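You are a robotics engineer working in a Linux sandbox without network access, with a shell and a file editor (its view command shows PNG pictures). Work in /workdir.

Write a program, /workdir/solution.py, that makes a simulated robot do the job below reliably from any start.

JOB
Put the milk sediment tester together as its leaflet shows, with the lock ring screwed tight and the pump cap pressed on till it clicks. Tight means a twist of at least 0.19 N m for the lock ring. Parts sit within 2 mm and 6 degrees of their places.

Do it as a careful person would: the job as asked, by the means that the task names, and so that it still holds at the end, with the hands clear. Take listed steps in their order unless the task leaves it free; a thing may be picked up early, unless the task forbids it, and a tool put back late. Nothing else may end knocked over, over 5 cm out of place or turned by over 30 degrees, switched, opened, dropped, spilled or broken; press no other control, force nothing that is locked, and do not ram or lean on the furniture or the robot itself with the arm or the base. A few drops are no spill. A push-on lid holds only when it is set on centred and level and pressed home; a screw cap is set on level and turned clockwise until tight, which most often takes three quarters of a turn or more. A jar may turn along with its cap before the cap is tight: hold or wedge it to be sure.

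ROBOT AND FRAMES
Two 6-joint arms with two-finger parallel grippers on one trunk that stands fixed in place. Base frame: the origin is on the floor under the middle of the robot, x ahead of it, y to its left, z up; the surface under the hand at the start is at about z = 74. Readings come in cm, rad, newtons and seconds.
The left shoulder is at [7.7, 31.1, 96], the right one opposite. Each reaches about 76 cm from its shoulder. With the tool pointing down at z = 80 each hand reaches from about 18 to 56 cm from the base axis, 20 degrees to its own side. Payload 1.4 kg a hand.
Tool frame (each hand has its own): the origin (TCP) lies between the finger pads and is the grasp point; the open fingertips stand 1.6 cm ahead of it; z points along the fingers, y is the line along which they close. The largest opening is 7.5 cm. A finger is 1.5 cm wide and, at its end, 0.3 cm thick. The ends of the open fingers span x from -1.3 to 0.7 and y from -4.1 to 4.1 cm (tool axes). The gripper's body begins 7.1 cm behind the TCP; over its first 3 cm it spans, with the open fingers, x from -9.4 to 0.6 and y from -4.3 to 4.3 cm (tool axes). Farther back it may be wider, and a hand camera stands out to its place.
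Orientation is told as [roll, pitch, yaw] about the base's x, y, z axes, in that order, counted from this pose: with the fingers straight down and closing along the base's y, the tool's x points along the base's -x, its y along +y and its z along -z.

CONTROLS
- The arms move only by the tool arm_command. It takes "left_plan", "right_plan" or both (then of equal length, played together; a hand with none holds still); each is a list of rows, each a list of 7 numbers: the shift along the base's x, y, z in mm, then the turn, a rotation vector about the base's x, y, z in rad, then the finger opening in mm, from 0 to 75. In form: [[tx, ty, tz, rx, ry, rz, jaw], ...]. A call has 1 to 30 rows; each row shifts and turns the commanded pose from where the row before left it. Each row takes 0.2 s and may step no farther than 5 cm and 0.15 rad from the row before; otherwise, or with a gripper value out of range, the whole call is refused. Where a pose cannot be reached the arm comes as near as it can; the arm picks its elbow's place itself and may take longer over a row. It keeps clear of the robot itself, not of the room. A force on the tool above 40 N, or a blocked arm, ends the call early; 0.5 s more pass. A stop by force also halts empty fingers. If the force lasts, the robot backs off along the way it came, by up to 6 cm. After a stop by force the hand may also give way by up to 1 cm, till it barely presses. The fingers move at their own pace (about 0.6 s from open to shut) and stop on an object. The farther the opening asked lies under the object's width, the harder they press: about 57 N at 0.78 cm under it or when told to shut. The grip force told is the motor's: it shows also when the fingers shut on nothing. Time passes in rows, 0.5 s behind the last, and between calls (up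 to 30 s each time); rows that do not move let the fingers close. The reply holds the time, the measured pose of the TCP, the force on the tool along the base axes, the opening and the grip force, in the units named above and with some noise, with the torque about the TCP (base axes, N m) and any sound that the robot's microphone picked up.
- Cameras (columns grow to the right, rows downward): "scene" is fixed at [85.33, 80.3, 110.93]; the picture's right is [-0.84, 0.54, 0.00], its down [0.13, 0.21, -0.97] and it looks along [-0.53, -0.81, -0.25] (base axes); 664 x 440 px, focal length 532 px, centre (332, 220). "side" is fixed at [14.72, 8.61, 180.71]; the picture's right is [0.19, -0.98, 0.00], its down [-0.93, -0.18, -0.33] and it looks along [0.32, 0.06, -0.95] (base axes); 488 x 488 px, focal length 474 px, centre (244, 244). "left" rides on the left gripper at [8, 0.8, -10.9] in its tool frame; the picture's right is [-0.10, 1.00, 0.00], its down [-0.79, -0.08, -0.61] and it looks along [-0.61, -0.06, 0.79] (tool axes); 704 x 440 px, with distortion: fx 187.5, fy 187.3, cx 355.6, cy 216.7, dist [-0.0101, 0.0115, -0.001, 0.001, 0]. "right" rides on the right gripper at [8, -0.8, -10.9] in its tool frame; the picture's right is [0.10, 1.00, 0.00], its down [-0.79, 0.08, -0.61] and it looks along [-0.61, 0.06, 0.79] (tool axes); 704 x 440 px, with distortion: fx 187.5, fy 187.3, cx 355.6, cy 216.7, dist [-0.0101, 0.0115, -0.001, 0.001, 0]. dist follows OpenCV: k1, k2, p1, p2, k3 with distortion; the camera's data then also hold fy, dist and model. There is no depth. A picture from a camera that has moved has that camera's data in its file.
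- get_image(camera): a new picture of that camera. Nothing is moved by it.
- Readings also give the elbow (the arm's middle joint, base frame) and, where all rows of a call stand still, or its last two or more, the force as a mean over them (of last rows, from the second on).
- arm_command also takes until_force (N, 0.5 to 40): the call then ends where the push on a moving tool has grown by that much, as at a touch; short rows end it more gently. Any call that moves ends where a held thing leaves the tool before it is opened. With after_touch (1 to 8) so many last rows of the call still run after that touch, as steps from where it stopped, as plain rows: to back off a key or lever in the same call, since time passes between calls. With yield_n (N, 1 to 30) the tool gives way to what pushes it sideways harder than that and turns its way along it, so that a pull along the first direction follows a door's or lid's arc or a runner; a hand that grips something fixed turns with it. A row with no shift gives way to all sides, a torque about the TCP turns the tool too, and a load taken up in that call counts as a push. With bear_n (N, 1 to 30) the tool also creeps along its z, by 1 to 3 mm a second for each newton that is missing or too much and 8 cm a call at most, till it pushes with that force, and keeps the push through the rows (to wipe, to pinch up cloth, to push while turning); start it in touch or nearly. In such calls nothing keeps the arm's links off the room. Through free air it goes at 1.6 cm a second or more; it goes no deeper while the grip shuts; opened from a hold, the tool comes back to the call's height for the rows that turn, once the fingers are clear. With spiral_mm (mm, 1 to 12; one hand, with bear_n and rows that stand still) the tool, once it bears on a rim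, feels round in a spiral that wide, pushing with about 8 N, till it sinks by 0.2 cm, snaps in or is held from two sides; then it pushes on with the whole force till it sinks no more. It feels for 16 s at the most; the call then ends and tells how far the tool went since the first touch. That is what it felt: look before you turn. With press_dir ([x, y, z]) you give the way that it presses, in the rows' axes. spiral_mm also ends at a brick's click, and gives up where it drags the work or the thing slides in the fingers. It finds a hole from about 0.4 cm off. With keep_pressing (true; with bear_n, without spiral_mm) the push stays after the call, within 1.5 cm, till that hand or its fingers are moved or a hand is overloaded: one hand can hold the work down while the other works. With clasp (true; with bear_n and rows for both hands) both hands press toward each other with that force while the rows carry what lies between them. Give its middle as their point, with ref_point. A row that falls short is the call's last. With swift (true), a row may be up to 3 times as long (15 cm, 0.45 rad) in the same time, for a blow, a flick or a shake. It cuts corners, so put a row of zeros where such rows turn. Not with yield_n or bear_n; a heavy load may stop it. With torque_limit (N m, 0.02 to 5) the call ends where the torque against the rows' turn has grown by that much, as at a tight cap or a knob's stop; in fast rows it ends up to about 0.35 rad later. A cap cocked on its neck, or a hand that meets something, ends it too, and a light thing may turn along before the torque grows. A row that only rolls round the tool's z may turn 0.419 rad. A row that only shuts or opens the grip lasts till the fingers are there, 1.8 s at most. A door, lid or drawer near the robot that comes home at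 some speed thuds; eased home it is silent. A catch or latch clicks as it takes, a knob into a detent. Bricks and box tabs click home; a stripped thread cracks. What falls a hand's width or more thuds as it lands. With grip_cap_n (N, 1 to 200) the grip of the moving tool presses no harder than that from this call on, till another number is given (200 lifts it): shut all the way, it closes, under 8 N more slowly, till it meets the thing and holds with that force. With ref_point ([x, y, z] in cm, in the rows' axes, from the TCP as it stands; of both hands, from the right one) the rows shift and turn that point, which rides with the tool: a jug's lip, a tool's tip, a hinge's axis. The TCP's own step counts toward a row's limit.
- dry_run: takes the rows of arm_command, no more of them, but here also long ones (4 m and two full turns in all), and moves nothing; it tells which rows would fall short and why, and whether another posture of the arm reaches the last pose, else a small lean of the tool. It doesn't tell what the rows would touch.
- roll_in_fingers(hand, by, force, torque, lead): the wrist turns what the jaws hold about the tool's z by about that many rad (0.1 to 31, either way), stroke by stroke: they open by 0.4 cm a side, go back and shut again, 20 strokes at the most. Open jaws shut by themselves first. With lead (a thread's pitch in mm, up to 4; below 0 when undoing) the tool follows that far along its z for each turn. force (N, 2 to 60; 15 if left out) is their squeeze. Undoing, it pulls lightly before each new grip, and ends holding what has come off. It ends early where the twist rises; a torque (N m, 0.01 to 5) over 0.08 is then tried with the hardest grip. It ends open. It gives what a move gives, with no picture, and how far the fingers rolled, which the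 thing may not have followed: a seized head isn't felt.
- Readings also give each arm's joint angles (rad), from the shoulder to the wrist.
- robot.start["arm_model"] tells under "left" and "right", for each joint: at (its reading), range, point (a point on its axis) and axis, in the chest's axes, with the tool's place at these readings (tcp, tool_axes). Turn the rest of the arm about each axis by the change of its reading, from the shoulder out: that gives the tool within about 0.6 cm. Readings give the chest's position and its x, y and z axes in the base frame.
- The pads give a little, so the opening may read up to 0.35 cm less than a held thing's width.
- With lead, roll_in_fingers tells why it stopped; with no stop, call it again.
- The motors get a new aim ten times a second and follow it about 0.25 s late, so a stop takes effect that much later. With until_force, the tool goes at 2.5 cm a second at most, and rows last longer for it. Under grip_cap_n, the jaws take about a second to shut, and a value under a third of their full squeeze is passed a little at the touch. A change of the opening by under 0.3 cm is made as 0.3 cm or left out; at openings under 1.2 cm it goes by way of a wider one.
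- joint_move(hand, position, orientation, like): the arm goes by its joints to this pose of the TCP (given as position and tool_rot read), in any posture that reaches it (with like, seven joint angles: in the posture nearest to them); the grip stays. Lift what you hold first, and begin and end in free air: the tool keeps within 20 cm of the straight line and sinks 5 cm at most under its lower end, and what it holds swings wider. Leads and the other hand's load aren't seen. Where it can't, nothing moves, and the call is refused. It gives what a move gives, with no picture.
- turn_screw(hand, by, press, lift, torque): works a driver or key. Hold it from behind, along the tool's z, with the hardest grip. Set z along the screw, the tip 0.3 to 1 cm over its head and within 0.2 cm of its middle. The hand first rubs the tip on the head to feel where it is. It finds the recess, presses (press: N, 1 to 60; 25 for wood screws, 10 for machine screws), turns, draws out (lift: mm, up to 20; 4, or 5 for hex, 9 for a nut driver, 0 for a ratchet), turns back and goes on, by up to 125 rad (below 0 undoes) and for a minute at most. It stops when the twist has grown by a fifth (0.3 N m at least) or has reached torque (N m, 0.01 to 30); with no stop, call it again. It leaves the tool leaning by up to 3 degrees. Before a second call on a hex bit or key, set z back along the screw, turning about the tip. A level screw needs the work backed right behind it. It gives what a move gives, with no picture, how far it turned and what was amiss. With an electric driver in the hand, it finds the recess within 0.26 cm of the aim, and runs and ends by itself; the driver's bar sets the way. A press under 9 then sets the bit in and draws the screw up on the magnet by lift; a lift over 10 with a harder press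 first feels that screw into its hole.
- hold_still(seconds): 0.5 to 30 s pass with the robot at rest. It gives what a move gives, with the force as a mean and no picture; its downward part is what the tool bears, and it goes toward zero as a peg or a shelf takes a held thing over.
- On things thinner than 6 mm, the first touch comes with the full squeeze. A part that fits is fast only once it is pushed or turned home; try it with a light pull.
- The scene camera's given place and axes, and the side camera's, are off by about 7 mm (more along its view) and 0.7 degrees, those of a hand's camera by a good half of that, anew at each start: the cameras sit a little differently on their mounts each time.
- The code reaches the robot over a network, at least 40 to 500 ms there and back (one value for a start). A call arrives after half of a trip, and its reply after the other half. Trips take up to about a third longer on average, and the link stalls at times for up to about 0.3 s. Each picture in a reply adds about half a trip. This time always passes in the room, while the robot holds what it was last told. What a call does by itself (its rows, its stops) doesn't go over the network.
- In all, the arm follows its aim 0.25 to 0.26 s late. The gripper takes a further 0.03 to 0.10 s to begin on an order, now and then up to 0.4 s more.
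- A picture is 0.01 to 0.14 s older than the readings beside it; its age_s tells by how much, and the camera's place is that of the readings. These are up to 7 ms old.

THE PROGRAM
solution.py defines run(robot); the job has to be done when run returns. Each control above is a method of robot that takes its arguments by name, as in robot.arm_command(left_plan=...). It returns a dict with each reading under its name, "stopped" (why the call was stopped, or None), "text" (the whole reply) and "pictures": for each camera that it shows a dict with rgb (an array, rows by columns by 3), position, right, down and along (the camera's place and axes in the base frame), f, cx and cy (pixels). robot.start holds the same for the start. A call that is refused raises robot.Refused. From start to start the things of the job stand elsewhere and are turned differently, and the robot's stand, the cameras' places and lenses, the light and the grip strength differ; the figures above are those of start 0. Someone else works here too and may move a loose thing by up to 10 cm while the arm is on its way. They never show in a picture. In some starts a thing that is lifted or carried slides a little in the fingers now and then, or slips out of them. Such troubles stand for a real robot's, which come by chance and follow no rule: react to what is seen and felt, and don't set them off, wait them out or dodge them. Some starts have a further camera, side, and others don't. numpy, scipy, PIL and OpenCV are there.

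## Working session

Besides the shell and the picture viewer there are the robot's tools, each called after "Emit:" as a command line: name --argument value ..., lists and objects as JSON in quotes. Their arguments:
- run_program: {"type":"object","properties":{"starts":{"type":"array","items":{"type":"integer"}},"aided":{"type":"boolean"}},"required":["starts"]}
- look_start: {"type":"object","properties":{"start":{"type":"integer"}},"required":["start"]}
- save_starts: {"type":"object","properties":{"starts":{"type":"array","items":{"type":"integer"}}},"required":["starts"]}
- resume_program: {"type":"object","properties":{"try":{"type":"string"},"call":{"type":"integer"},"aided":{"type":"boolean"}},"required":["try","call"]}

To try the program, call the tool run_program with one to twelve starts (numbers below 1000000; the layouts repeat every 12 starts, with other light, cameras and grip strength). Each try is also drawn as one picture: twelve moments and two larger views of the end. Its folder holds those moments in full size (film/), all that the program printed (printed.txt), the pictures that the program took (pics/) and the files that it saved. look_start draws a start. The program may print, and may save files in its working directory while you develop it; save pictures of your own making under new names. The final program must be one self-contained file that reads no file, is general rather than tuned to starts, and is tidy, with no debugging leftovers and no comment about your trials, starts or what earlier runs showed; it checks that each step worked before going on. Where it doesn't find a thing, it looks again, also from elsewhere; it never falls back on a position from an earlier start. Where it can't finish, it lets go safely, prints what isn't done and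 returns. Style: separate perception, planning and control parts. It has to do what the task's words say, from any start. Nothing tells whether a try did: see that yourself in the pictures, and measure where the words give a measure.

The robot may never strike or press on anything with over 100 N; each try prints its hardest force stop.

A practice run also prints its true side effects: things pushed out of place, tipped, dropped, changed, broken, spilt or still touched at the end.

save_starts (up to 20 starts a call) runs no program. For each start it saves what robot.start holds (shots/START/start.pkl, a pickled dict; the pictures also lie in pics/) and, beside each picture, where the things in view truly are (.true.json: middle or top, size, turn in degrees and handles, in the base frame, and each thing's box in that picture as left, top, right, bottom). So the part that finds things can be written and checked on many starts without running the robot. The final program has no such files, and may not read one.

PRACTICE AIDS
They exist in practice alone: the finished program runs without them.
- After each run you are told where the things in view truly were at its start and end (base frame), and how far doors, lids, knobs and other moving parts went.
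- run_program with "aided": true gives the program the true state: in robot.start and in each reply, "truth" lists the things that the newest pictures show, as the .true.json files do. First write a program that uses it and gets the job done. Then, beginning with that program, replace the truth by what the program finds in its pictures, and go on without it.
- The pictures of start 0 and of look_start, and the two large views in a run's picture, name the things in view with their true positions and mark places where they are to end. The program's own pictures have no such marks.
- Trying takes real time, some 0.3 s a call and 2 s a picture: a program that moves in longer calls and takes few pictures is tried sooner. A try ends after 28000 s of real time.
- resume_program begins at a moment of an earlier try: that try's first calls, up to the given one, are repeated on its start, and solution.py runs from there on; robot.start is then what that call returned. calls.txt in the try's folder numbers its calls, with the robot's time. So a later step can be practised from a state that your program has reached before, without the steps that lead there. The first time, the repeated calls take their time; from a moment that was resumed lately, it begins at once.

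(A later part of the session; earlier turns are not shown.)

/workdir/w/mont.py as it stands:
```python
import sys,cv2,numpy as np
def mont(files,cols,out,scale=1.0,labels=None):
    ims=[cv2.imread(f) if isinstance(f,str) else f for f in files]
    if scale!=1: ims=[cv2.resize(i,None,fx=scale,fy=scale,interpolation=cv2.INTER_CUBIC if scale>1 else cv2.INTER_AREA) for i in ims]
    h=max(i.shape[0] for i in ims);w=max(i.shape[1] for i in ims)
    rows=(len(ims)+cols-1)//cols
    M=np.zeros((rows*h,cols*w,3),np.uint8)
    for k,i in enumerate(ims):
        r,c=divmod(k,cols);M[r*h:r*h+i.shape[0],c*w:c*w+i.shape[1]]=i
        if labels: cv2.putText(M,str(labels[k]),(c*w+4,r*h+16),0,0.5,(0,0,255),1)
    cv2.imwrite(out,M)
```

```bash
cd /workdir; cat src/h_job.py
```

```text
# ======================================================================================
# Control: the job
# ======================================================================================

class Assembler:
    # Poses from which the left hand takes in the bench: x, y, z, heading, tilt, lean. The right one mirrors them.
    SURVEY = [(31, 29, 96, 15, 10, 0), (37, 27, 92, -20, 28, -15), (36, 15, 92, 25, 15, 10),
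              (33, 6, 94, -10, 16, 0), (37, 9, 93, -55, 30, 15), (30, 18, 99, -20, 35, -10)]
    PARKED = (29, 33, 99, 0, 12, 0)
    ATTEMPTS = 7
    HOVER = 0.25  # how far over a gate a part is lined up
    TWIST = 0.6  # N m

    def __init__(self, robot):
        self.link, self.place = Link(robot), WorkPlace()
        self.hands = left, right = [Hand(self.link, name) for name in HANDS]
        left.other, right.other = right, left
        self.views = []  # taken since anything was last moved

    # ---- moving about

    def space(self, hand, other_joints=None):
        """The room for a hand; it stays over the height of any part whose place is unknown."""
        unknown = [max(part.shape.height, 2 * part.shape.radius) for part in self.place.parts if part.pose is None]
        other = ArmBulk(hand.other, hand.other.joints if other_joints is None else other_joints)
        return Space(hand, [*obstacles(self.place, hand.load), other], hand.opening, hand.load, BENCH + max([0, *unknown]))

    def travel(self, hand, goal):
        if isinstance(goal, Pose):
            goal = hand.errors.readings_for(goal)
        if np.abs(goal - hand.joints).max() < 0.03:
            return
        for joints in plan_route(self.space(hand), hand.joints, goal):
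            hand.move([joints])
            if norm(hand.pose.p - hand.errors.tool(joints).p) > 1.0:
                hand.move([joints])
            if norm(hand.pose.p - hand.errors.tool(joints).p) > 2.0:
                raise Failure(f"the {hand.name} arm did not get where it was sent")

    def take_station(self, hand, station):
        x, y, z, heading, tilt, lean = station
        self.travel(hand, Pose((x, hand.side * y, z), tool_axes(deg(hand.side * heading), deg(tilt), deg(hand.side * lean))))

    def park(self, hand):
        self.take_station(hand, self.PARKED)

    def look(self, hand):
        self.link.rest()
        return hand.view()

    # ---- finding things

    def survey(self):
        for hand in self.hands:
            hand.calibrate_camera()
            self.park(hand)
        for shift in ((0, 0, 0), (3, -4, 3)):
            for hand in self.hands:
                for station in self.SURVEY:
                    self.take_station(hand, np.add(station, (*shift, 0, 0, 0)))
                    self.views.append(self.look(hand))
                self.park(hand)
            if self.place.calibrate(self.views):
                break
        else:
            raise Failure("the tester's foot was not found")
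        for part in sorted(self.place.parts, key=lambda part: (part.shape is SIEVE, -part.clarity)):
            self.place.search(part, self.views)

    def look_at(self, point):
        """Take in the surroundings of a point with each hand that can."""
        for hand in self.hands:
            self.park(hand.other)
            hand.set_jaw(hand.SLIM)
            try:
                probe = hand.view(hand.first_shot[0])
                joints = plan_viewpoint(self.space(hand), probe, point + lattice(2, 2), self.place.things, [20, 25, 32, 40], [45, 60, 32])
            except Failure:
                continue
            self.travel(hand, joints)
            self.views.append(self.look(hand))
            self.place.register(self.views[-1:], reaches=(4, 2, 1.5), learn=True)

    def seek(self, part, hint=None):
        """Find a part: look where it is suspected, else all over the work place."""
        place, visited = self.place, []
        regions = list(place.foot.pose.apply([(-6, 0, 1), (-3, -20, 1), (-3, 20, 1), (8, -8, 1), (8, 10, 1), (-12, -12, 1), (-12, 12, 1)]))
        suspect = hint
        while True:
            if self.views:
                merit, pose = place.search(part, self.views, [] if hint is None else [hint])
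                if part.pose is not None:
                    return
                suspect = pose.apply(UP * part.core[1]) if merit > 0.35 else None
            if suspect is None or sum(norm(suspect - point) < 4 for point in visited):
                if not regions:
                    raise Failure("it was not found")
                suspect = regions.pop(0)
            visited.append(suspect)
            self.look_at(suspect)

    # ---- picking and setting down

    def take_hold(self, part, transfer):
        hand, planned = transfer.hand, part.pose
        self.park(hand.other)
        grasp = planned @ transfer.hold
        hand.set_jaw(transfer.opening)
        self.travel(hand, grasp.shifted(6 * way_out(grasp)))
        for distance, reach in ((2.5, 1.5), (0.0, 0.6), (0.0, 0.3), (0.0, 0.3), (0.0, 0.3)):
            view = self.look(hand)
            if not self.place.track(part, [view], reach, learn=reach > 0.5):
                part.last_seen, part.pose, self.views = part.middle, None, []
                self.back_off(hand, 6)
                raise Failure("it is no longer where it was seen")
            if norm(part.pose.p - planned.p) > 1.2 or angle_between(part.pose.axis, planned.axis) > deg(10):
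                self.back_off(hand, 6)
                raise Failure("it lies otherwise than it seemed")
            grasp = part.pose @ transfer.hold
            miss = grasp.shifted(distance * way_out(grasp)).minus(view.tool)
            if norm(miss[:2]) < 0.15 and abs(miss[2]) < 0.07:
                break
            hand.settle(hand.pose.stepped(miss), np.array([0.08, 0.08, 0.05]) + 0.1 * distance)
        self.views, hand.load, part.in_hand = [], part, hand.pose.inverse @ part.pose
        hand.shut(part.grip.force)
        if not hand.holds(part):
            raise Failure("the fingers missed it")
        part.in_hand.p[1] = 0

    def pick(self, part, transfer):
        self.take_hold(part, transfer)
        transfer.hand.glide(transfer.hand.pose.shifted(3 * UP))
        self.measure_held(transfer.hand, [transfer.hand])

    def measure_held(self, hand, lookers):
        views = [looker.view() for looker in lookers]
        if self.place.track_held(hand.load, views) < 0.4:
            raise Failure("it is not in the fingers as it should be")
        return views[0].tool

    def back_off(self, hand, distance):
        hand.glide(hand.pose.shifted(distance * way_out(hand.pose)), 1.5)

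    def let_go(self, hand):
        part, hand.load = hand.load, None
        part.pose = hand.pose @ part.in_hand
        hand.set_jaw(max(hand.opening, part.grip.width) + 1.3)
        self.back_off(hand, 4)

    def setting(self, hand, goals, rise):
        space = Space(hand, obstacles(self.place, hand.load), hand.load.grip.width + 1.3)
        return plan_setting(space, hand, hand.load, goals, rise)

    def set_down(self, hand, goals):
        """Lay the held part on the bench."""
        part = hand.load
        self.park(hand.other)
        end = self.setting(hand, goals, 3)
        self.travel(hand, end.shifted(3 * UP))
        for height in (0.6, -0.1):
            tool = self.measure_held(hand, [hand])
            goal = Body(part.shape, end @ part.in_hand)
            hand.glide(hand.pose.stepped(end.shifted(UP * (BENCH + height - lowest(goal))).minus(tool)))
        self.let_go(hand)

    # ---- fitting

    def bring_over(self, hand):
        """Carry the held part over its seat and have the other hand watch from the side. Gives the tool's axes."""
        part, watcher = hand.load, hand.other
        rise = entry_rise(self.place, part)
        end = self.setting(hand, [self.place.seat_of(part)], rise)
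        self.travel(hand, end.shifted(rise * UP))
        part.pose = hand.pose @ part.in_hand
        watcher.set_jaw(watcher.SLIM)
        sweep = [hand.errors.readings_for(end.shifted(shift)) for shift in access(end, rise)]
        targets = self.place.foot.pose.apply([2.3 * level(k) + UP * z for k in range(6) for z in (part.seat, part.seat + rise - 2)])
        loose = [thing for thing in self.place.parts if thing is not part and thing not in self.place.stack and thing.pose is not None]
        joints = plan_viewpoint(self.space(watcher, sweep), watcher.view(watcher.first_shot[0]), targets, loose,
                                [18, 21, 24, 28], [24, 14, 35], heading_of(end.R[:, 1]) - np.pi / 2)
        self.travel(watcher, joints)
        self.place.register([self.look(watcher), hand.view()], reaches=(4, 2, 1.5), learn=True)
        return end.R

    def pass_gate(self, hand, gate, axes):
        """Line the held part up over a gate and lower it through. Gives the tool's axes, as righted."""
        part, mate = hand.load, self.place.thing(gate.mate)

        def measure():
            tool = self.measure_held(hand, [hand, hand.other])
            return tool, part.pose.apply(UP * gate.own) - mate.pose.apply(UP * gate.height)

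        for _ in range(5):
            for _ in range(6):
                tool, offset = measure()
                if angle_between(axes @ part.in_hand.axis, UP) > deg(1.2):
                    axes = rot_between(axes @ part.in_hand.axis, UP) @ axes
                if norm(offset[:2]) < gate.play and offset[2] < self.HOVER + 0.2 and angle_between(part.pose.axis, UP) < deg(2):
                    break
                goal = Pose(mate.pose.apply(UP * gate.height) + UP * self.HOVER - axes @ part.in_hand.apply(UP * gate.own), axes)
                hand.settle(hand.pose.stepped(goal.minus(tool)), (0.5 * gate.play, 0.5 * gate.play, 0.1))
            else:
                continue
            if not gate.depth:
                return axes
            lag = hand.sink(hand.pose.p - offset - UP * gate.depth)
            entered = measure()[1][2] < -0.4 * gate.depth
            hand.ease(lag if entered else lag + 0.7)
            if entered:
                return axes
        raise Failure("it does not go in")

    def fit_in(self, hand):
        part, axes = hand.load, self.bring_over(hand)
        for gate in part.gates:
            axes = self.pass_gate(hand, gate, axes)
        self.let_go(hand)
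        if self.place.inspect(part, [self.look(hand), hand.other.view()], part.seat) < 0.5:
            part.last_seen, part.pose = self.place.seat_of(part).p + UP, None
            raise Failure("it is not on the tester")
        offset = part.pose.p - self.place.seat_of(part).p
        if norm(offset[:2]) > 0.19 or offset[2] > {LOCK: 1.15, CAP: 0.4}.get(part.shape, 0.15) or angle_between(part.pose.axis, UP) > deg(4):
            raise Failure("it does not sit properly")
        self.place.add_to_stack(part)

    def screw(self, ring):
        """Turn the ring clockwise, stroke by stroke, until it is down and the twist rises."""
        hand, stroke = plan_strokes(self.place, ring, self.hands)
        self.park(hand.other)
        hand.set_jaw(7.5)
        start = stroke[0].shifted(UP * (ring.pose.p[2] - BENCH))
        self.travel(hand, start.shifted(6 * way_out(start)))
        for count in range(30):
            view = self.look(hand)
            self.place.register([view], reaches=(4, 2))
            self.place.register([view], [ring.believe((0.03, 0.03, 0.2), 0.01)], learn=count == 0)
            height = ring.pose.p[2] - BENCH
            hand.settle(hand.pose.stepped(stroke[0].shifted(UP * height).minus(view.tool)), 0.1)
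            hand.shut(25)
            if not hand.holds(ring):
                hand.set_jaw(7.5)
                continue
            arc = hand.errors.readings_for(stroke.shifted(UP * (height - 0.1)))
            stopped = hand.command(hand.steps(arc, 1.5), torque_limit=self.TWIST)
            hand.set_jaw(7.5)
            if stopped and height < ring.seat + 0.15:
                self.back_off(hand, 6)
                return
            reached = norm(arc - hand.joints, axis=1).argmin()
            hand.move(arc[reached::-1], 2.0)
        self.back_off(hand, 6)
        raise Failure("it does not come tight")

    def press(self, cap):
        """Take the cap by its collar and push it straight down until it clicks, by setting the command beyond it."""
        transfer = plan_transfer(self.place, cap, self.hands)
        self.take_hold(cap, transfer)
        hand, heard, force = transfer.hand, len(self.link.sounds), 0
        joints = hand.joints
        give = -0.01 * hand.arm.jacobian(joints + hand.errors.values[:6], cap.pose.p)[2] / hand.arm.STIFFNESS
        for more in (5, 2, 2, 2, 2, 2, 2, 2):
            stopped = hand.command(hand.steps(joints + np.outer([force, force + more], give), 0.8) + [STILL] * 2)
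            force = 0 if stopped else force + more
            if stopped or len(self.link.sounds) > heard:
                break
        if force:
            hand.command(hand.steps(joints + np.outer([force, 0], give), 1.5) + [STILL] * 2)
        self.let_go(hand)
        if len(self.link.sounds) == heard:
            raise Failure("it did not click")

    # ---- the sequence

    def install(self, part):
        """Fit one part, starting afresh from wherever it is after anything that goes wrong."""
        for _ in range(self.ATTEMPTS):
            try:
                self.free_hands()
                for lost in (p for p in self.place.parts if p.pose is None):
                    self.seek(lost, lost.last_seen)
                transfer = plan_transfer(self.place, part, self.hands)
                self.pick(part, transfer)
                if transfer.stage is not None:
                    self.set_down(transfer.hand, [transfer.stage])
                    continue
                self.fit_in(transfer.hand)
                return
            except Failure as failure:
                print(f"{part.name}: {failure}")
        raise Failure(f"the {part.name} could not be fitted")

    def fasten(self, part, action):
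        for _ in range(3):
            try:
                return action(part)
            except Failure as failure:
                print(f"{part.name}: {failure}")
        raise Failure(f"the {part.name} could not be fastened")

    def free_hands(self):
        """Lay down what a hand still holds, and note what one has lost."""
        for hand in self.hands:
            part = hand.load
            if part is None:
                continue
            if hand.holds(part):
                hand.glide(hand.pose.shifted(3 * UP))
                self.set_down(hand, list(stages(self.place, part, [hand])))
            else:
                self.let_go(hand)
                part.last_seen, part.pose = part.middle * (1, 1, 0) + UP * (BENCH + 2), None

    def run(self):
        try:
            self.survey()
            for part in self.place.parts:
                self.install(part)
                if part.shape in (LOCK, CAP):
                    self.fasten(part, self.screw if part.shape is LOCK else self.press)
        except Failure as failure:
            print(f"Not finished: {failure}. Not fitted:", ", ".join(p.name for p in self.place.parts if p not in self.place.stack))
        self.free_hands()
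        for hand in self.hands:
            self.park(hand)


def run(robot):
    Assembler(robot).run()
```

```bash
cd /workdir; cat runs/026_start5/printed.txt | cut -c1-190 | head -120
```

```text
[46 75s] #1 calibrate [ 51.95 -10.01  73.95] True
[46 75s] #2 search filter pad 12 1.01 [42.84  4.17 76.15]  est-true [ 0.4 -0.3 -0.5] tilt 1/0
[46 75s] #3 search lock ring 12 1.07 [ 39.71 -15.32  74.05]  est-true [-0.7 -0.3  1. ] tilt 0/0
[46 75s] #4 search seal ring 12 1.10 [53.68 13.7  73.99]  est-true [-0.3 -0.  -0.1] tilt 0/0
[46 75s] #5 search pump cap 12 1.04 [ 44.21 -24.09  76.38]  est-true [0.  1.  0.6] tilt 89/89
[46 75s] #6 search drain insert 12 0.90 [ 61.35 -13.29  73.97]  est-true [-0.7  0.1  0.2] tilt 1/0
[46 75s] #7 search tester barrel 12 0.83 [ 54.84 -35.45  74.09]  est-true [-0.7  0.6  0.9] tilt 0/0
[46 75s] #8 search sieve disc 12 1.07 [50.39  4.27 76.2 ]  est-true [-0.4 -0.3  0. ] tilt 3/0
[46 75s] ==== checkpoint drain
[46 75s] PLAN drain insert right hd -3 tilt 31 stage None
[51 105s] #9 track drain insert True 1.17  est-true [-2.   0.7 -0. ] tilt 0/0
[54 109s] #10 track drain insert True 1.20  est-true [-0.1 -0.6  0.1] tilt 0/0
[63 120s] #11 track drain insert True 1.20  est-true [0.1 0.1 0.3] tilt 0/0
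[65 124s] shut right 4.46
[67 127s] #12 held drain  1.01 off [ 91.2 -35.5 -34.5] tilt 0.8/1  est-true [-2.1  0.4 -0.5] tilt 1/1 in hand [1.15 0.   2.84]
[75 139s] #13 held drain  0.99 off [ 2.3 -6.  38.7] tilt 1.1/1 true off [ 2. -6. 39.] in hand [ 0.99 -0.01  2.84]
[84 150s] #14 held drain  1.05 off [ 1.   1.3 15. ] tilt 0.7/1 true off [ 1.  1. 15.] in hand [ 1.02 -0.02  2.81]
[88 154s] #15 held drain  1.05 off [ 1.4  0.3 15.1] tilt 0.5/1 true off [ 1.  0. 15.] in hand [ 1.02 -0.01  2.81]
[94 160s] #16 held drain  1.07 off [ 1.2 -0.1 15.1] tilt 0.3/0 true off [ 1.  0. 15.] in hand [ 1.02 -0.    2.8 ]
[103 170s] #17 held drain  1.05 off [ 0.1  0.6 13.7] tilt 0.2/0 true off [ 0.  0. 14.] in hand [ 1.01 -0.    2.82]
[115 184s] #18 held drain  1.12 off [0.8 1.2 0.6] tilt 0.7/0 true off [0. 0. 1.] in hand [ 0.96 -0.    2.86]
[122 192s] #19 held drain  1.20 off [ 1.2 -0.2  0.3] tilt 0.8/0 true off [ 0.  0. -0.] in hand [ 0.96 -0.    2.86]
[122 192s] ==== checkpoint sieve
[122 192s] PLAN sieve disc right hd 41 tilt 32 stage None
[129 208s] #20 track sieve disc True 1.19  est-true [0.  2.2 0.2] tilt 0/0
[133 213s] #21 track sieve disc True 1.20  est-true [-0.8 -0.5  0.3] tilt 0/0
[140 222s] #22 track sieve disc True 1.20  est-true [-1.7 -0.6  0.3] tilt 0/0
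[149 233s] #23 track sieve disc True 1.20  est-true [-1.2 -0.6  0.3] tilt 0/0
[158 244s] #24 track sieve disc True 1.20  est-true [-1.1 -0.7  0.3] tilt 0/0
[167 257s] shut right 3.45
[169 259s] #25 held sieve  1.17 off [-16.7 140.5 -29. ] tilt 0.3/1  est-true [-0.2 -0.6  0.5] tilt 0/1 in hand [0.71 0.   2.21]
[177 270s] #26 held sieve  1.06 off [ 1.4 -1.4 36.5] tilt 1.0/0 true off [ 1.  -1.  36.5] in hand [ 0.7  -0.    2.28]
[184 279s] #27 held sieve  1.02 off [1.5 1.3 5.7] tilt 0.6/1 true off [1.  1.  6.5] in hand [ 0.71 -0.    2.24]
[193 288s] #28 held sieve  0.99 off [1.8 1.5 7.5] tilt 0.5/1 true off [2.  1.  7.5] in hand [ 0.72 -0.    2.23]
[200 296s] #29 held sieve  0.98 off [2.3 0.4 7.2] tilt 0.5/1 true off [2.  0.  7.5] in hand [ 0.72 -0.    2.24]
[209 306s] #30 held sieve  1.00 off [ 1.3 -0.1  5. ] tilt 0.3/1 true off [1.  0.  5.5] in hand [ 0.71 -0.01  2.24]
[218 316s] #31 held sieve  0.85 off [1.8 1.4 2.1] tilt 2.1/5 true off [1.  1.  1.5] in hand [0.62 0.02 2.15]
[225 324s] #32 held sieve  0.95 off [0.4 0.1 0.5] tilt 0.4/0 true off [0.  0.  0.5] in hand [0.62 0.02 2.15]
[225 324s] ==== checkpoint seal
[225 324s] PLAN seal ring left hd -20 tilt 40 stage None
[231 336s] #33 track seal ring True 1.13  est-true [-1.4  0.1 -0. ] tilt 0/0
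[234 340s] #34 track seal ring True 1.13  est-true [-1.2 -0.1 -0.1] tilt 0/0
[237 344s] #35 track seal ring True 1.12  est-true [-1.3 -0.2 -0.1] tilt 0/0
[239 348s] shut left 4.46
[241 351s] #36 held seal r 0.92 off [ 14.7 237.8 -57.8] tilt 0.4/1  est-true [ 0.3 -1.4  0.8] tilt 0/1 in hand [0.85 0.   1.97]
[251 366s] #37 held seal r 1.10 off [-0.4  1.9 36.7] tilt 1.5/1 true off [-2.   2.  37.5] in hand [1.13 0.05 1.88]
[260 378s] #38 held seal r 1.05 off [0.1 1.3 8.3] tilt 0.6/1 true off [0.  2.  8.5] in hand [1.14 0.05 1.83]
[269 388s] #39 held seal r 1.01 off [0.2 1.6 5.7] tilt 0.6/1 true off [-1.   2.   6.5] in hand [1.14 0.05 1.82]
[278 398s] #40 held seal r 1.08 off [-1.3  0.3  7.8] tilt 0.9/1 true off [-2.   0.   7.5] in hand [1.11 0.05 1.91]
[287 408s] #41 held seal r 1.11 off [-0.3 -0.8  9.9] tilt 0.5/1 true off [-1.   0.   9.5] in hand [1.07 0.03 1.95]
[291 412s] #42 held seal r 1.09 off [0.4 0.1 9. ] tilt 0.6/1 true off [0.  1.  8.5] in hand [1.06 0.01 1.95]
[299 420s] #43 held seal r 1.06 off [ 1.9 -0.5  0.7] tilt 1.1/0 true off [2.  0.  0.5] in hand [1.09 0.05 1.93]
[306 429s] #44 held seal r 1.14 off [ 1.3 -0.3  0.3] tilt 0.9/0 true off [2.  0.  0.5] in hand [1.09 0.05 1.93]
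[306 429s] ==== checkpoint filter
[306 429s] PLAN filter pad right hd 43 tilt 24 stage None
[313 445s] #45 track filter pad True 0.95  est-true [-0.2 -0.4 -0.1] tilt 0/0
[316 449s] #46 track filter pad True 0.94  est-true [ 0.3 -0.4 -0.3] tilt 0/0
[325 461s] #47 track filter pad True 0.71  est-true [-0.1 -0.6 -0.2] tilt 0/0
[334 472s] #48 track filter pad True 0.71  est-true [-0.5  0.7 -0.2] tilt 0/0
[343 483s] #49 track filter pad True 0.69  est-true [ 0.  -0.4 -0.2] tilt 0/0
[352 496s] shut right 3.33
[354 498s] #50 held filter 0.54 off [-90.2 140.9 -41.8] tilt 1.4/1  est-true [ 1.4  1.7 -2.3] tilt 1/1 in hand [0.38 0.02 2.16]
[364 514s] #51 held filter 0.58 off [-1.6  0.4 38.6] tilt 0.7/1 true off [-2.   1.  39.5] in hand [ 0.54 -0.01  1.89]
[373 526s] #52 held filter 0.72 off [ 1.9 -0.2  9.5] tilt 1.3/0 true off [ 1.   0.  10.5] in hand [0.55 0.02 1.9 ]
[379 533s] #53 held filter 0.96 off [ 0.6 -1.2  0.1] tilt 1.5/0 true off [1.  0.  0.5] in hand [0.55 0.02 1.9 ]
[379 533s] ==== checkpoint tester
[379 533s] PLAN tester barrel right hd -1 tilt 45 stage None
[386 548s] #54 track tester barrel True 0.82  est-true [-4.7 -1.3  3.7] tilt 0/0
[389 552s] #55 track tester barrel True 1.20  est-true [-5.9 -1.4  3.2] tilt 0/0
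[395 559s] #56 track tester barrel True 0.93  est-true [-4.  -0.2  4.1] tilt 0/0
[397 564s] shut right 3.7
[399 566s] #57 held tester 1.11 off [  23.9 -253.1  -69.3] tilt 1.1/1  est-true [1.3 0.4 1.2] tilt 1/1 in hand [ 4.93 -0.05  6.35]
[407 578s] #58 held tester 0.99 off [ 4.4 -2.2 34.7] tilt 0.4/0 true off [ 3.  -2.  34.5] in hand [ 4.93 -0.05  6.35]
[416 589s] #59 held tester 0.97 off [2.7 0.8 6.5] tilt 0.2/0 true off [2.  1.  5.5] in hand [ 4.93 -0.07  6.35]
[425 600s] #60 held tester 0.99 off [ 2.7 -1.   7.3] tilt 0.2/0 true off [ 2.  -1.   6.5] in hand [ 4.93 -0.06  6.35]
[432 607s] #61 held tester 0.97 off [2.7 0.2 7.1] tilt 0.1/0 true off [2.  1.  6.5] in hand [ 4.93 -0.06  6.35]
[438 613s] #62 held tester 0.97 off [ 2.1 -0.1  6.6] tilt 0.1/0 true off [1.  1.  5.5] in hand [ 4.92 -0.06  6.35]
[448 625s] #63 held tester 1.03 off [4.2 0.7 1.8] tilt 0.2/0 true off [3.  2.  0.5] in hand [ 5.01 -0.07  6.27]
[455 633s] #64 held tester 1.06 off [3.1 0.7 1.9] tilt 0.3/0 true off [2.  1.  0.5] in hand [ 5.01 -0.07  6.27]
tester barrel: it does not sit properly
[455 633s] PLAN tester barrel left hd -40 tilt 45 stage None
[462 648s] #65 track tester barrel True 1.12  est-true [ 1.6 -1.2  0.6] tilt 0/0
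[466 653s] #66 track tester barrel True 1.01  est-true [ 1.6 -1.   0.8] tilt 0/0
[475 665s] #67 track tester barrel True 1.03  est-true [ 1.2 -0.9  1.5] tilt 0/0
[484 675s] #68 track tester barrel True 1.11  est-true [ 1.6 -1.   1.2] tilt 0/0
[486 680s] shut left 3.75
[488 682s] #69 held tester 1.07 off [ 0.2  2.  25.3] tilt 1.1/1  est-true [ 0.6 -1.6  1.8] tilt 1/1 in hand [4.68 0.   5.9 ]
[497 694s] #70 held tester 1.00 off [-2.3 -2.3 30.1] tilt 0.5/0 true off [-4.  -1.  28.5] in hand [4.75 0.05 5.83]
[501 700s] #71 held tester 1.00 off [1.2 1.  6.6] tilt 0.6/0 true off [0.  2.  5.5] in hand [4.75 0.05 5.82]
[509 708s] #72 held tester 1.08 off [ 3.4 -0.4  2. ] tilt 1.1/1 true off [1.  0.  1.5] in hand [4.88 0.05 5.67]
[516 717s] #73 held tester 1.19 off [ 1.9 -0.   2.3] tilt 0.2/0 true off [1.  0.  0.5] in hand [4.88 0.05 5.67]
tester barrel: it does not sit properly
[516 717s] PLAN tester barrel left hd -40 tilt 45 stage None
[522 728s] #74 track tester barrel True 1.10  est-true [ 1.1 -0.4  1.6] tilt 0/0
[526 734s] #75 track tester barrel True 1.02  est-true [ 1.6 -0.9  1. ] tilt 0/0
[535 745s] #76 track tester barrel True 1.03  est-true [ 1.4 -0.7  1.4] tilt 0/0
[537 749s] shut left 3.68
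[539 751s] #77 held tester 0.92 off [ 0.  1. 25.] tilt 0.9/1  est-true [ 1.1 -1.6  1.5] tilt 1/1 in hand [ 4.92 -0.01  6.13]
[546 758s] #78 held tester 0.89 off [-0.9 -0.3 27.1] tilt 0.7/1 true off [-2.   0.  26.5] in hand [4.96 0.03 6.07]
[552 766s] #79 held tester 0.98 off [1.1 0.8 6.9] tilt 0.5/0 true off [-1.   2.   5.5] in hand [4.96 0.03 6.07]
[560 775s] #80 held tester 0.99 off [ 2.5 -0.5  1.8] tilt 0.4/0 true off [1.  0.  1.5] in hand [ 5.07 -0.    5.97]
[567 783s] #81 held tester 1.03 off [0.8 0.4 1.6] tilt 0.3/0 true off [0.  1.  0.5] in hand [ 5.07 -0.    5.97]
tester barrel: it does not sit properly
[567 783s] PLAN tester barrel left hd -40 tilt 45 stage None
[573 794s] #82 track tester barrel True 1.20  est-true [ 0.8 -0.6  1.3] tilt 0/0
[577 799s] #83 track tester barrel True 1.12  est-true [ 1.  -0.9  1.2] tilt 0/0
[586 810s] #84 track tester barrel True 1.14  est-true [ 1.  -1.   1.2] tilt 0/0
[592 817s] #85 track tester barrel True 1.09  est-true [ 1.  -1.1  1.2] tilt 0/0
[594 822s] shut left 3.75
[596 824s] #86 held tester 1.12 off [-2.6  3.5 21.8] tilt 1.3/1  est-true [ 1.8 -1.3  1.2] tilt 1/1 in hand [4.82 0.   5.81]
[603 831s] #87 held tester 1.09 off [ 0.4  0.4 35.9] tilt 0.3/0 true off [-2.   1.  34.5] in hand [4.86 0.02 5.72]
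[610 840s] #88 held tester 1.03 off [0.4 1.2 6.6] tilt 0.5/0 true off [-1.   1.   5.5] in hand [4.86 0.04 5.72]
[619 850s] #89 held tester 1.06 off [ 3.1 -1.   2.3] tilt 1.4/1 true off [1.  0.  1.5] in hand [4.9  0.05 5.67]
[626 858s] #90 held tester 1.19 off [-1.2  1.3  2.3] tilt 0.1/0 true off [-2.   2.   0.5] in hand [4.9  0.05 5.67]
tester barrel: it does not sit properly
[626 858s] PLAN tester barrel left hd -40 tilt 45 stage None
[632 870s] #91 track tester barrel True 1.20  est-true [ 1.9 -1.3  2. ] tilt 0/0
[636 875s] #92 track tester barrel True 1.06  est-true [ 1.7 -1.2  2.2] tilt 0/0
[644 885s] #93 track tester barrel True 1.09  est-true [ 1.8 -1.   2.2] tilt 0/0
[646 890s] shut left 3.68
```

```bash
cd /workdir; cat runs/026_start3/printed.txt | cut -c1-190 | head -100; cat w/dbg.py w/t25.py w/lib.py
```

```text
[46 76s] #1 calibrate [56.96 -4.88 73.95] True
[46 76s] #2 search filter pad 12 1.02 [49.13  9.17 76.14]  est-true [ 0.3  0.8 -0.6] tilt 1/0
[46 76s] #3 search lock ring 12 1.05 [ 42.84 -33.19  73.99]  est-true [-0.5  2.2  0.4] tilt 0/0
[46 76s] #4 search seal ring 12 1.09 [54.99 19.8  74.01]  est-true [-0.2  0.9  0.1] tilt 0/0
[46 76s] #5 search pump cap 12 1.07 [ 59.35 -27.11  76.31]  est-true [-0.5  1.8 -0.3] tilt 89/89
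[46 76s] #6 search drain insert 12 1.04 [ 52.8  -18.74  73.99]  est-true [-0.   1.6  0.4] tilt 0/0
[46 76s] #7 search tester barrel 12 1.13 [ 42.95 -13.31  74.16]  est-true [-0.6  0.8  1.6] tilt 0/0
[46 76s] #8 search sieve disc 12 1.04 [54.44  8.7  76.22]  est-true [0.1 1.  0.2] tilt 3/0
[46 76s] ==== checkpoint drain
[46 76s] PLAN drain insert right hd 14 tilt 30 stage None
[52 105s] #9 track drain insert True 1.20  est-true [0.8 2.  0.1] tilt 0/0
[55 109s] #10 track drain insert True 1.19  est-true [0.7 1.9 0.1] tilt 0/0
[58 113s] #11 track drain insert True 1.15  est-true [1.4 2.  0.1] tilt 0/0
[60 117s] shut right 4.45
[62 120s] #12 held drain  1.09 off [ -46.  -138.7  -35.6] tilt 0.9/1  est-true [ 0.7  2.6 -0.6] tilt 1/1 in hand [1.33 0.01 2.87]
[70 130s] #13 held drain  0.78 off [-3.  -1.1 43.6] tilt 0.6/1 true off [-3. -1. 44.] in hand [1.51 0.01 2.61]
[79 142s] #14 held drain  0.97 off [-1.3 -0.4 10.2] tilt 1.6/1 true off [-1.  0. 10.] in hand [1.52 0.01 2.6 ]
[88 152s] #15 held drain  0.94 off [ 1.2  0.2 15.2] tilt 1.2/0 true off [ 2.  1. 15.] in hand [1.51 0.02 2.61]
[97 162s] #16 held drain  0.93 off [ 0.3 -0.3 13.5] tilt 1.1/0 true off [ 1.  0. 13.] in hand [ 1.52 -0.    2.6 ]
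[106 173s] #17 held drain  0.95 off [ 1.   0.3 10.3] tilt 0.5/1 true off [ 1.  1. 10.] in hand [ 1.51 -0.    2.61]
[109 175s] #18 held drain  0.91 off [-0.9 -0.4  9.9] tilt 0.8/0 true off [-1.  0. 10.] in hand [1.51 0.01 2.62]
[118 186s] #19 held drain  0.95 off [ 0.7  0.5 14.4] tilt 0.4/0 true off [ 1.  1. 14.] in hand [ 1.49 -0.01  2.64]
[121 188s] #20 held drain  0.95 off [ 0.3  0.3 14.4] tilt 0.7/0 true off [ 0.  1. 14.] in hand [1.5  0.01 2.62]
[129 197s] #21 held drain  0.93 off [ 0.9  0.2 10.1] tilt 0.4/1 true off [ 1.  1. 10.] in hand [ 1.5  -0.01  2.62]
[132 199s] #22 held drain  0.91 off [-1.5 -0.7 10.8] tilt 1.3/0 true off [-1.  0. 11.] in hand [1.51 0.01 2.61]
[138 206s] #23 held drain  0.97 off [ 1.3 -0.1 14.2] tilt 0.6/0 true off [ 1.  0. 14.] in hand [ 1.49 -0.01  2.64]
[147 216s] #24 held drain  0.91 off [-0.5 -1.1 13.3] tilt 1.1/0 true off [ 0.  0. 13.] in hand [ 1.51 -0.02  2.61]
[156 226s] #25 held drain  0.91 off [-0.1  1.8 14.8] tilt 1.1/0 true off [ 0.  2. 15.] in hand [1.49 0.01 2.63]
[161 231s] #26 held drain  0.98 off [ 0.7 -0.8 14.1] tilt 0.8/0 true off [ 1.  0. 14.] in hand [ 1.5  -0.01  2.62]
[170 241s] #27 held drain  0.97 off [ 0.6  0.  13.7] tilt 0.7/0 true off [ 1.  0. 14.] in hand [ 1.49 -0.01  2.63]
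[178 250s] #28 held drain  0.92 off [ 0.5  0.7 10.2] tilt 0.7/0 true off [ 1.  1. 10.] in hand [ 1.51 -0.01  2.61]
[181 252s] #29 held drain  0.96 off [ 1.   1.  16.6] tilt 1.1/0 true off [ 1.  1. 17.] in hand [1.5  0.01 2.63]
[190 263s] #30 held drain  0.95 off [ 0.9  0.3 14. ] tilt 0.6/0 true off [ 1.  1. 14.] in hand [ 1.49 -0.02  2.64]
[199 273s] #31 held drain  0.95 off [ 1.1  0.1 15.5] tilt 0.8/0 true off [ 1.  0. 15.] in hand [1.5  0.   2.63]
[208 283s] #32 held drain  0.94 off [ 0.1 -0.5 11.8] tilt 0.9/0 true off [ 0.  0. 12.] in hand [ 1.49 -0.01  2.63]
[216 292s] #33 held drain  0.93 off [ 0.9  0.4 10.3] tilt 0.6/1 true off [ 1.  1. 10.] in hand [ 1.51 -0.    2.62]
[219 295s] #34 held drain  0.91 off [-1.8  0.1 12.9] tilt 1.4/0 true off [-1.  1. 13.] in hand [1.5  0.01 2.61]
[228 305s] #35 held drain  0.89 off [ 0.4  0.9 14.9] tilt 0.9/0 true off [ 1.  1. 15.] in hand [1.5  0.   2.62]
[237 315s] #36 held drain  0.93 off [ 0.  -1.7 12.1] tilt 1.1/0 true off [ 0. -1. 12.] in hand [ 1.5  -0.01  2.62]
[246 326s] #37 held drain  0.91 off [ 0.5  2.2 15. ] tilt 1.0/0 true off [ 1.  2. 15.] in hand [1.49 0.02 2.64]
[255 336s] #38 held drain  0.95 off [-0.  -1.4 11.7] tilt 1.0/0 true off [ 0. -1. 12.] in hand [1.5  0.   2.62]
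[264 346s] #39 held drain  0.94 off [ 0.3  0.  14.1] tilt 0.9/0 true off [ 0.  1. 14.] in hand [ 1.5  -0.01  2.63]
[273 356s] #40 held drain  0.92 off [ 0.6  0.4 10. ] tilt 0.4/1 true off [ 1.  1. 10.] in hand [ 1.49 -0.    2.63]
drain insert: it does not go in
[279 370s] #41 held drain  1.09 off [ -99.2 -181.3  -23.7] tilt 0.5/1  est-true [-0.6  1.1  0.3] tilt 1/1 in hand [ 1.49 -0.    2.63]
[281 373s] #42 held drain  1.05 off [ -97.4 -180.1  -46.4] tilt 0.8/2  est-true [-1.   2.2  0.6] tilt 1/2 in hand [ 1.49 -0.    2.63]
[285 380s] PLAN drain insert right hd 5 tilt 31 stage None
[290 387s] #43 track drain insert True 1.20  est-true [0.9 1.7 0.3] tilt 0/0
[294 392s] #44 track drain insert True 1.18  est-true [1.  1.8 0.2] tilt 0/0
[303 404s] #45 track drain insert True 1.15  est-true [1.  2.1 0.4] tilt 0/0
[305 408s] shut right 4.44
[307 411s] #46 held drain  0.99 off [ -99.7 -180.1  -32.8] tilt 0.7/1  est-true [2.  2.2 0.2] tilt 1/1 in hand [1.22 0.   2.79]
[315 422s] #47 held drain  0.89 off [-0.  -5.  43.2] tilt 0.9/1 true off [ 0. -5. 43.] in hand [1.44 0.02 2.53]
[324 434s] #48 held drain  1.05 off [ 0.6  0.8 16.2] tilt 1.2/0 true off [ 1.  1. 16.] in hand [1.45 0.02 2.53]
[333 445s] #49 held drain  1.03 off [ 1.1  1.2 13.4] tilt 1.4/0 true off [ 1.  1. 13.] in hand [1.44 0.03 2.54]
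[341 454s] #50 held drain  1.04 off [ 0.6 -0.6 14.4] tilt 1.5/0 true off [ 1.  0. 14.] in hand [1.45 0.01 2.54]
[350 464s] #51 held drain  1.03 off [ 1.4  0.4 16.4] tilt 1.1/0 true off [ 2.  1. 16.] in hand [1.44 0.02 2.54]
[353 466s] #52 held drain  1.01 off [ 0.9  0.3 15. ] tilt 1.1/0 true off [ 1.  1. 15.] in hand [1.44 0.02 2.54]
[362 476s] #53 held drain  1.01 off [-0.7  0.1  9.6] tilt 1.2/0 true off [-1.  0.  9.] in hand [1.45 0.01 2.53]
[371 486s] #54 held drain  0.97 off [-1.6 -0.5 11.3] tilt 1.3/0 true off [-1.  0. 11.] in hand [ 1.45 -0.    2.53]
[377 492s] #55 held drain  1.04 off [ 0.8  0.8 14.7] tilt 0.9/0 true off [ 1.  1. 15.] in hand [1.43 0.01 2.56]
[386 503s] #56 held drain  1.05 off [ 2.2 -0.2 14.9] tilt 0.8/0 true off [ 2.  0. 15.] in hand [1.44 0.01 2.55]
[395 513s] #57 held drain  1.04 off [ 1.3  0.9 15.5] tilt 1.0/0 true off [ 1.  1. 15.] in hand [1.44 0.02 2.55]
[404 523s] #58 held drain  1.00 off [ 1.2  0.9 16.7] tilt 0.8/0 true off [ 1.  1. 17.] in hand [1.44 0.01 2.55]
[407 525s] #59 held drain  1.03 off [ 0.6  0.4 14.2] tilt 0.9/0 true off [ 1.  1. 14.] in hand [1.45 0.   2.54]
[416 536s] #60 held drain  1.04 off [ 0.3  0.3 13.5] tilt 1.1/0 true off [ 0.  1. 13.] in hand [1.45 0.02 2.54]
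[428 550s] #61 held drain  0.99 off [0.9 0.2 0.2] tilt 0.3/0 true off [1. 0. 1.] in hand [ 1.42 -0.03  2.6 ]
[435 558s] #62 held drain  1.20 off [ 0.9 -0.1  0.4] tilt 0.6/0 true off [1. 0. 0.] in hand [ 1.42 -0.03  2.6 ]
[435 558s] ==== checkpoint sieve
[435 558s] PLAN sieve disc right hd 40 tilt 37 stage None
[442 572s] #63 track sieve disc True 1.20  est-true [0.5 4.2 0.2] tilt 0/0
[447 579s] #64 track sieve disc True 1.17  est-true [0.3 3.3 0.2] tilt 0/0
[456 590s] #65 track sieve disc True 1.08  est-true [0.1 5.6 0.4] tilt 0/0
[462 598s] #66 track sieve disc True 1.11  est-true [0.5 4.5 0.3] tilt 0/0
[471 608s] #67 track sieve disc True 1.12  est-true [0.  5.5 0.4] tilt 0/0
[480 622s] shut right 3.42
[482 625s] #68 held sieve  0.77 off [-27.7 138.2 -37.1] tilt 0.9/1  est-true [ 1.9  4.5 -0.6] tilt 1/1 in hand [0.73 0.   2.09]
[490 635s] #69 held sieve  0.94 off [-3.6 -4.1 33.9] tilt 1.2/1 true off [-4.  -4.  33.5] in hand [0.85 0.   1.73]
[496 643s] #70 held sieve  0.71 off [1.  0.9 5.9] tilt 1.3/1 true off [1.  1.  6.5] in hand [ 0.86 -0.    1.72]
[504 652s] #71 held sieve  0.75 off [1.7 1.4 2.9] tilt 1.4/4 true off [2.  1.  2.5] in hand [0.8  0.01 1.64]
[507 654s] #72 held sieve  0.77 off [1.3 1.2 3.2] tilt 1.5/4 true off [1.  1.  2.5] in hand [0.8  0.02 1.64]
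[515 663s] #73 held sieve  0.74 off [ 2.2 -0.2  6.8] tilt 0.4/3 true off [2.  0.  6.5] in hand [0.81 0.01 1.61]
[524 674s] #74 held sieve  0.81 off [ 1.6 -0.7  4.2] tilt 0.8/3 true off [ 2.  -1.   3.5] in hand [0.81 0.03 1.65]
[533 684s] #75 held sieve  0.81 off [0.9 0.8 4.9] tilt 1.3/3 true off [1.  1.  4.5] in hand [0.8  0.03 1.67]
[542 694s] #76 held sieve  0.84 off [ 0.9 -0.7  5.7] tilt 3.1/3 true off [ 1.  -1.   5.5] in hand [0.8  0.   1.73]
[551 704s] #77 held sieve  1.04 off [ 1.3 -1.1  3.7] tilt 0.6/1 true off [ 1.  -1.   3.5] in hand [0.79 0.02 1.74]
[559 713s] #78 held sieve  0.98 off [ 1.8 -0.4  2. ] tilt 1.6/2 true off [2.  0.  2.5] in hand [0.78 0.01 1.7 ]
[566 721s] #79 held sieve  1.01 off [-0.2 -0.2  0.8] tilt 0.9/0 true off [-1.   0.   0.5] in hand [0.78 0.01 1.7 ]
[566 721s] ==== checkpoint seal
[566 721s] PLAN seal ring left hd -10 tilt 45 stage None
[572 734s] #80 track seal ring True 1.15  est-true [-1.   1.4  0.1] tilt 0/0
[576 739s] #81 track seal ring False -0.01  est-true [-36.  -56.6   0.1] tilt 0/0
seal ring: it is no longer where it was seen
[589 767s] #82 search seal ring 2 1.02 [58.13 25.48 74.26]  est-true [-3.6 -0.1  2.6] tilt 1/0
[589 767s] PLAN seal ring left hd -1 tilt 44 stage None
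[595 782s] #83 track seal ring True 1.12  est-true [-1.5  0.6 -0. ] tilt 0/0
[598 786s] #84 track seal ring True 1.13  est-true [-1.3  0.7  0.1] tilt 0/0
[607 798s] #85 track seal ring True 1.07  est-true [-0.9  0.5  0.2] tilt 0/0
[612 804s] #86 track seal ring True 1.08  est-true [-0.9  0.6  0.1] tilt 0/0
[614 808s] shut left 4.45
from lib import *
import time
exec(compile(open('/workdir/w/hooks.py').read(),'hooks','exec'))
_CONST={id(v):k for k,v in list(globals().items()) if isinstance(v,(Turned,Group,Colour)) or k=='_new'}
def records(f):
    out=[]
    with open(f,'rb') as fh:
        while True:
            try: out.append(pickle.load(fh))
            except (EOFError,pickle.UnpicklingError): return out
def rundir(r): return glob.glob(f'/workdir/runs/{r}')[0]
SN={}
def snap(r,n):
    if r not in SN: SN[r]={s[0]:s for s in records(rundir(r)+'/snaps.pkl')}
    s=SN[r][n];P,a,k=_loads(s[2]);return P,a,k,s[3]
def rec(r): return records(rundir(r)+'/rec.pkl')
START=pickle.load(open('/workdir/shots/5/start.pkl','rb'))
ARMS={n:Arm(START['arm_model'][n],np.array(START['chest position'])) for n in HANDS}
def rpose(r,n):
    roll,pitch,yaw=r[n+'_tool_rot'];return Pose(r[n+'_position'],tool_axes(yaw,-pitch,roll))
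S_=_S;loads=_loads
from dbg import *
# show snapshots: run n1 n2 ...
ims=[]
for n in map(int,sys.argv[2:]):
    P,a,k,T=snap(sys.argv[1],n);name=SN[sys.argv[1]][n][1];part,views=a[:2]
    r=getattr(P,name)(*a,**k);sc=P.others(part)
    print(n,name,r if name!='search' else r[0],'edges %.2f n=%.0f'%agreement(views,part,sc),'colour %.2f'%part.colour.votes(views,part.pose.apply(part.probes),sc).mean())
    for v in views[:2]:
        o=[Outline(v,b,P.things) for b in P.things]
        ims.append(zoomv(v,part.middle,max(4,part.shape.height*.7),o,400))
mont(ims,min(len(ims),4),'a.png')
import glob,pickle,sys
sys.path.insert(0,'/workdir/w')
for _f in sorted(glob.glob('/workdir/src/*.py')): exec(compile(open(_f).read(),_f,'exec'))
from mont import mont
np.set_printoptions(precision=2,suppress=True,linewidth=200)
def zoomv(v,c,half,outlines=(),out=480,gam=0.75,found=False):
    "virtual upright pinhole view centred on c"
    c=np.array(c,float);z=c-v.pose.p;dist=norm(z);z=z/dist;x=unit(np.cross(z,UP));V=np.array([x,np.cross(z,x),z]).T
    f=out/2/(half/dist);g=(np.arange(out)-out/2)/f
    D=np.stack([*np.meshgrid(g,g),np.ones((out,out))],-1)@V.T
    uv=v.project(v.pose.p+D*10).astype(np.float32)
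    im=cv2.remap(v.rgb[:,:,::-1].copy(),uv,None,cv2.INTER_CUBIC);im=(255*(im/255.)**gam).astype(np.uint8)
    for o in outlines:
        if o.view is not v or not len(o.points): continue
        P=(o.place()[0]-v.pose.p)@V
        for a in P[:,:2]/P[:,2:]*f+out/2: cv2.circle(im,tuple(np.round(a*4).clip(-1e5,1e5).astype(int).tolist()),4,(0,0,255),-1,cv2.LINE_AA,2)
    return im
def overlay(v,outlines,k=1.4):
    im=cv2.resize(v.rgb[:,:,::-1],None,fx=k,fy=k,interpolation=cv2.INTER_CUBIC)
    for o in outlines:
        if o.view is v and len(o.points):
            for a in (o.place()[1]+.5)*k-.5: cv2.circle(im,tuple(np.round(a*4).astype(int).tolist()),3,(0,0,255),-1,cv2.LINE_AA,2)
    return im[::-1,::-1].copy()
def labelstats(outs,names):
    "per edge label: least-squares offset outward (dr) and up (dz), in mm"
    acc={}
    for o in outs:
        X,uv,n=o.place();m=o.misses();P=o.points.copy();sh=o.body.shape
        if isinstance(sh,Group): P=P-np.array([sh.members[int(l//100)][1] for l in o.label])
        rad=P*[1,1,0];t=o.tangents
        rad=unit(rad-(rad*t).sum(1,keepdims=True)*t)
        rad[o.label%100==60]=unit(P-UP*(sh.ball[1] if getattr(sh,'ball',None) else 0))[o.label%100==60]
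        A=np.stack([((o.view.project(X+0.01*d@o.body.pose.R.T)-uv)*n).sum(1)/0.01 for d in (rad,np.tile(UP,(len(P),1)))],1)
        w=o.trust/(1+(m/0.7)**2)**2
        for l in np.unique(o.label):
            k=o.label==l;acc.setdefault((names.get(id(sh),'?'),int(l)),[]).append(np.c_[A[k],m[k],w[k],o.trust[k]/o.weight[k]])
    for key,a in sorted(acc.items()):
        a=np.vstack(a);A=a[:,:2]*np.sqrt(a[:,3:4]);x=np.linalg.solve(A.T@A+np.eye(2)*100,A.T@(a[:,2]*np.sqrt(a[:,3])))
        r=a[:,2]-a[:,:2]@x
        print(key,len(a),'dr,dz mm',x*10,'mad px %.2f'%np.median(np.abs(r)),'trust %.2f'%a[:,4].mean())
NAMES={id(v):k for k,v in list(globals().items()) if isinstance(v,(Turned,Group))}
```

```bash
cd /workdir/w; export OMP_NUM_THREADS=1 OPENBLAS_NUM_THREADS=1; python3 t25.py 026_start5 62 64 73 81; sed -n '100,200p' ../runs/026_start3/printed.txt | cut -c1-170 | head -40
```

```text
62 track_held 0.9679431147851254 edges 0.31 n=608 colour 0.51
64 inspect 1.061189988178596 edges 0.34 n=679 colour 0.48
73 inspect 1.187031241162983 edges 0.38 n=683 colour 0.71
81 inspect 1.0282520309199485 edges 0.33 n=700 colour 0.65
[614 808s] shut left 4.45
[616 810s] #87 held seal r 0.78 off [ 13.7 303.3 -50.9] tilt 0.3/0  est-true [0.3 1.6 1.6] tilt 0/0 in hand [0.83 0.   1.9 ]
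[624 822s] #88 held seal r 1.08 off [ 0.   0.3 33.4] tilt 0.8/0 true off [-1.   0.  33.5] in hand [1.05 0.04 1.87]
[633 833s] #89 held seal r 1.05 off [ 0.  -0.3 10.6] tilt 1.6/0 true off [ 0.   0.  10.5] in hand [1.05 0.06 1.9 ]
[642 844s] #90 held seal r 1.04 off [ 1.6 -1.8  5.9] tilt 2.4/1 true off [ 1.  -2.   5.5] in hand [1.06 0.06 1.91]
[645 846s] #91 held seal r 1.00 off [-1.  -0.2  6.1] tilt 3.2/2 true off [-1.   0.   5.5] in hand [1.05 0.05 1.93]
[654 856s] #92 held seal r 1.05 off [0.7 0.2 9.9] tilt 1.3/1 true off [0.  1.  9.5] in hand [1.09 0.05 1.79]
[663 866s] #93 held seal r 1.05 off [ 0.8  0.3 10.1] tilt 0.7/2 true off [ 0.   0.  10.5] in hand [1.08 0.06 1.86]
[672 877s] #94 held seal r 1.06 off [-0.1 -1.  10.3] tilt 0.5/2 true off [-1.  -1.  10.5] in hand [1.07 0.07 1.88]
[680 886s] #95 held seal r 1.05 off [ 1.8 -0.2  7. ] tilt 1.2/2 true off [2.  0.  6.5] in hand [1.07 0.07 1.87]
[683 888s] #96 held seal r 1.03 off [-0.8  1.5  6. ] tilt 0.3/2 true off [-1.   2.   5.5] in hand [1.07 0.08 1.89]
[692 898s] #97 held seal r 1.05 off [-0.7 -1.9  9.5] tilt 0.6/2 true off [-1.  -2.   9.5] in hand [1.07 0.07 1.89]
[701 908s] #98 held seal r 1.04 off [0.7 0.5 8.7] tilt 0.4/2 true off [0.  0.  8.5] in hand [1.07 0.09 1.87]
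[710 919s] #99 held seal r 1.03 off [ 0.3 -1.1  9.7] tilt 0.4/2 true off [ 0.  -1.   9.5] in hand [1.07 0.08 1.89]
[718 928s] #100 held seal r 1.03 off [ 1.6 -3.4  7. ] tilt 0.3/1 true off [ 1.  -3.   6.5] in hand [1.07 0.07 1.9 ]
[721 930s] #101 held seal r 1.02 off [-2.2 -0.9  7.2] tilt 1.6/1 true off [-2.  -1.   6.5] in hand [1.08 0.06 1.89]
[730 940s] #102 held seal r 1.02 off [0.6 1.1 6.9] tilt 0.6/2 true off [1.  1.  6.5] in hand [1.09 0.06 1.85]
[739 950s] #103 held seal r 1.03 off [-0.2 -1.   9.6] tilt 0.8/2 true off [-1.  -1.   9.5] in hand [1.08 0.05 1.86]
[750 963s] #104 held seal r 1.07 off [ 0.1 -1.3  1. ] tilt 1.3/2 true off [-1.  -1.   1.5] in hand [1.09 0.07 1.86]
[757 971s] #105 held seal r 1.12 off [-1.1 -1.5  0.6] tilt 0.3/0 true off [-1.   0.   0.5] in hand [1.09 0.07 1.86]
[757 971s] ==== checkpoint filter
[757 971s] PLAN filter pad right hd 45 tilt 30 stage None
[764 987s] #106 track filter pad True 0.93  est-true [ 0.3  0.8 -0.2] tilt 0/0
[767 991s] #107 track filter pad True 0.93  est-true [ 0.3  0.5 -0.2] tilt 0/0
[776 1003s] #108 track filter pad True 0.65  est-true [-0.7  1.  -0.2] tilt 0/0
[785 1014s] #109 track filter pad True 0.78  est-true [-0.6  0.6 -0.2] tilt 0/0
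[789 1018s] #110 track filter pad True 0.65  est-true [-0.4  0.5 -0.1] tilt 0/0
[797 1030s] shut right 3.33
[799 1033s] #111 held filter 0.40 off [-78.3 141.2 -43.5] tilt 1.1/1  est-true [ 2.3  2.4 -1. ] tilt 1/1 in hand [ 0.25 -0.01  2.21]
[809 1048s] #112 held filter 0.51 off [-1.4 -6.2 34.4] tilt 1.0/0 true off [-3.  -5.  34.5] in hand [ 0.53 -0.09  1.82]
[818 1060s] #113 held filter 0.69 off [-1.2  0.6  9.6] tilt 1.0/0 true off [-2.   1.  10.5] in hand [ 0.51 -0.02  1.83]
[827 1070s] #114 held filter 0.76 off [-0.7 -3.3  6.6] tilt 0.6/1 true off [-1.  -2.   7.5] in hand [ 0.52 -0.04  1.86]
[833 1077s] #115 held filter 0.59 off [-0.1 -1.1 11.1] tilt 1.2/1 true off [-1.   0.  11.5] in hand [ 0.53 -0.07  1.83]
[842 1087s] #116 held filter 0.78 off [-1.7 -0.5  6.7] tilt 0.1/1 true off [-3.   0.   7.5] in hand [ 0.52 -0.04  1.86]
[851 1097s] #117 held filter 0.69 off [ 0.  -2.8 10.1] tilt 1.5/1 true off [-1.  -1.  10.5] in hand [ 0.53 -0.13  1.82]
[860 1107s] #118 held filter 0.58 off [ 0.4 -1.1 12.1] tilt 0.2/2 true off [-1.   0.  12.5] in hand [ 0.51 -0.09  1.84]
[869 1118s] #119 held filter 0.71 off [-1.2 -1.   9.1] tilt 0.5/2 true off [-2.   0.   9.5] in hand [ 0.51 -0.1   1.84]
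[875 1125s] #120 held filter 0.98 off [-2.  -0.6  0.1] tilt 2.3/0 true off [-2.   0.   0.5] in hand [ 0.51 -0.1   1.84]
filter pad: it does not sit properly
[875 1125s] PLAN filter pad right hd -10 tilt 37 stage None
```

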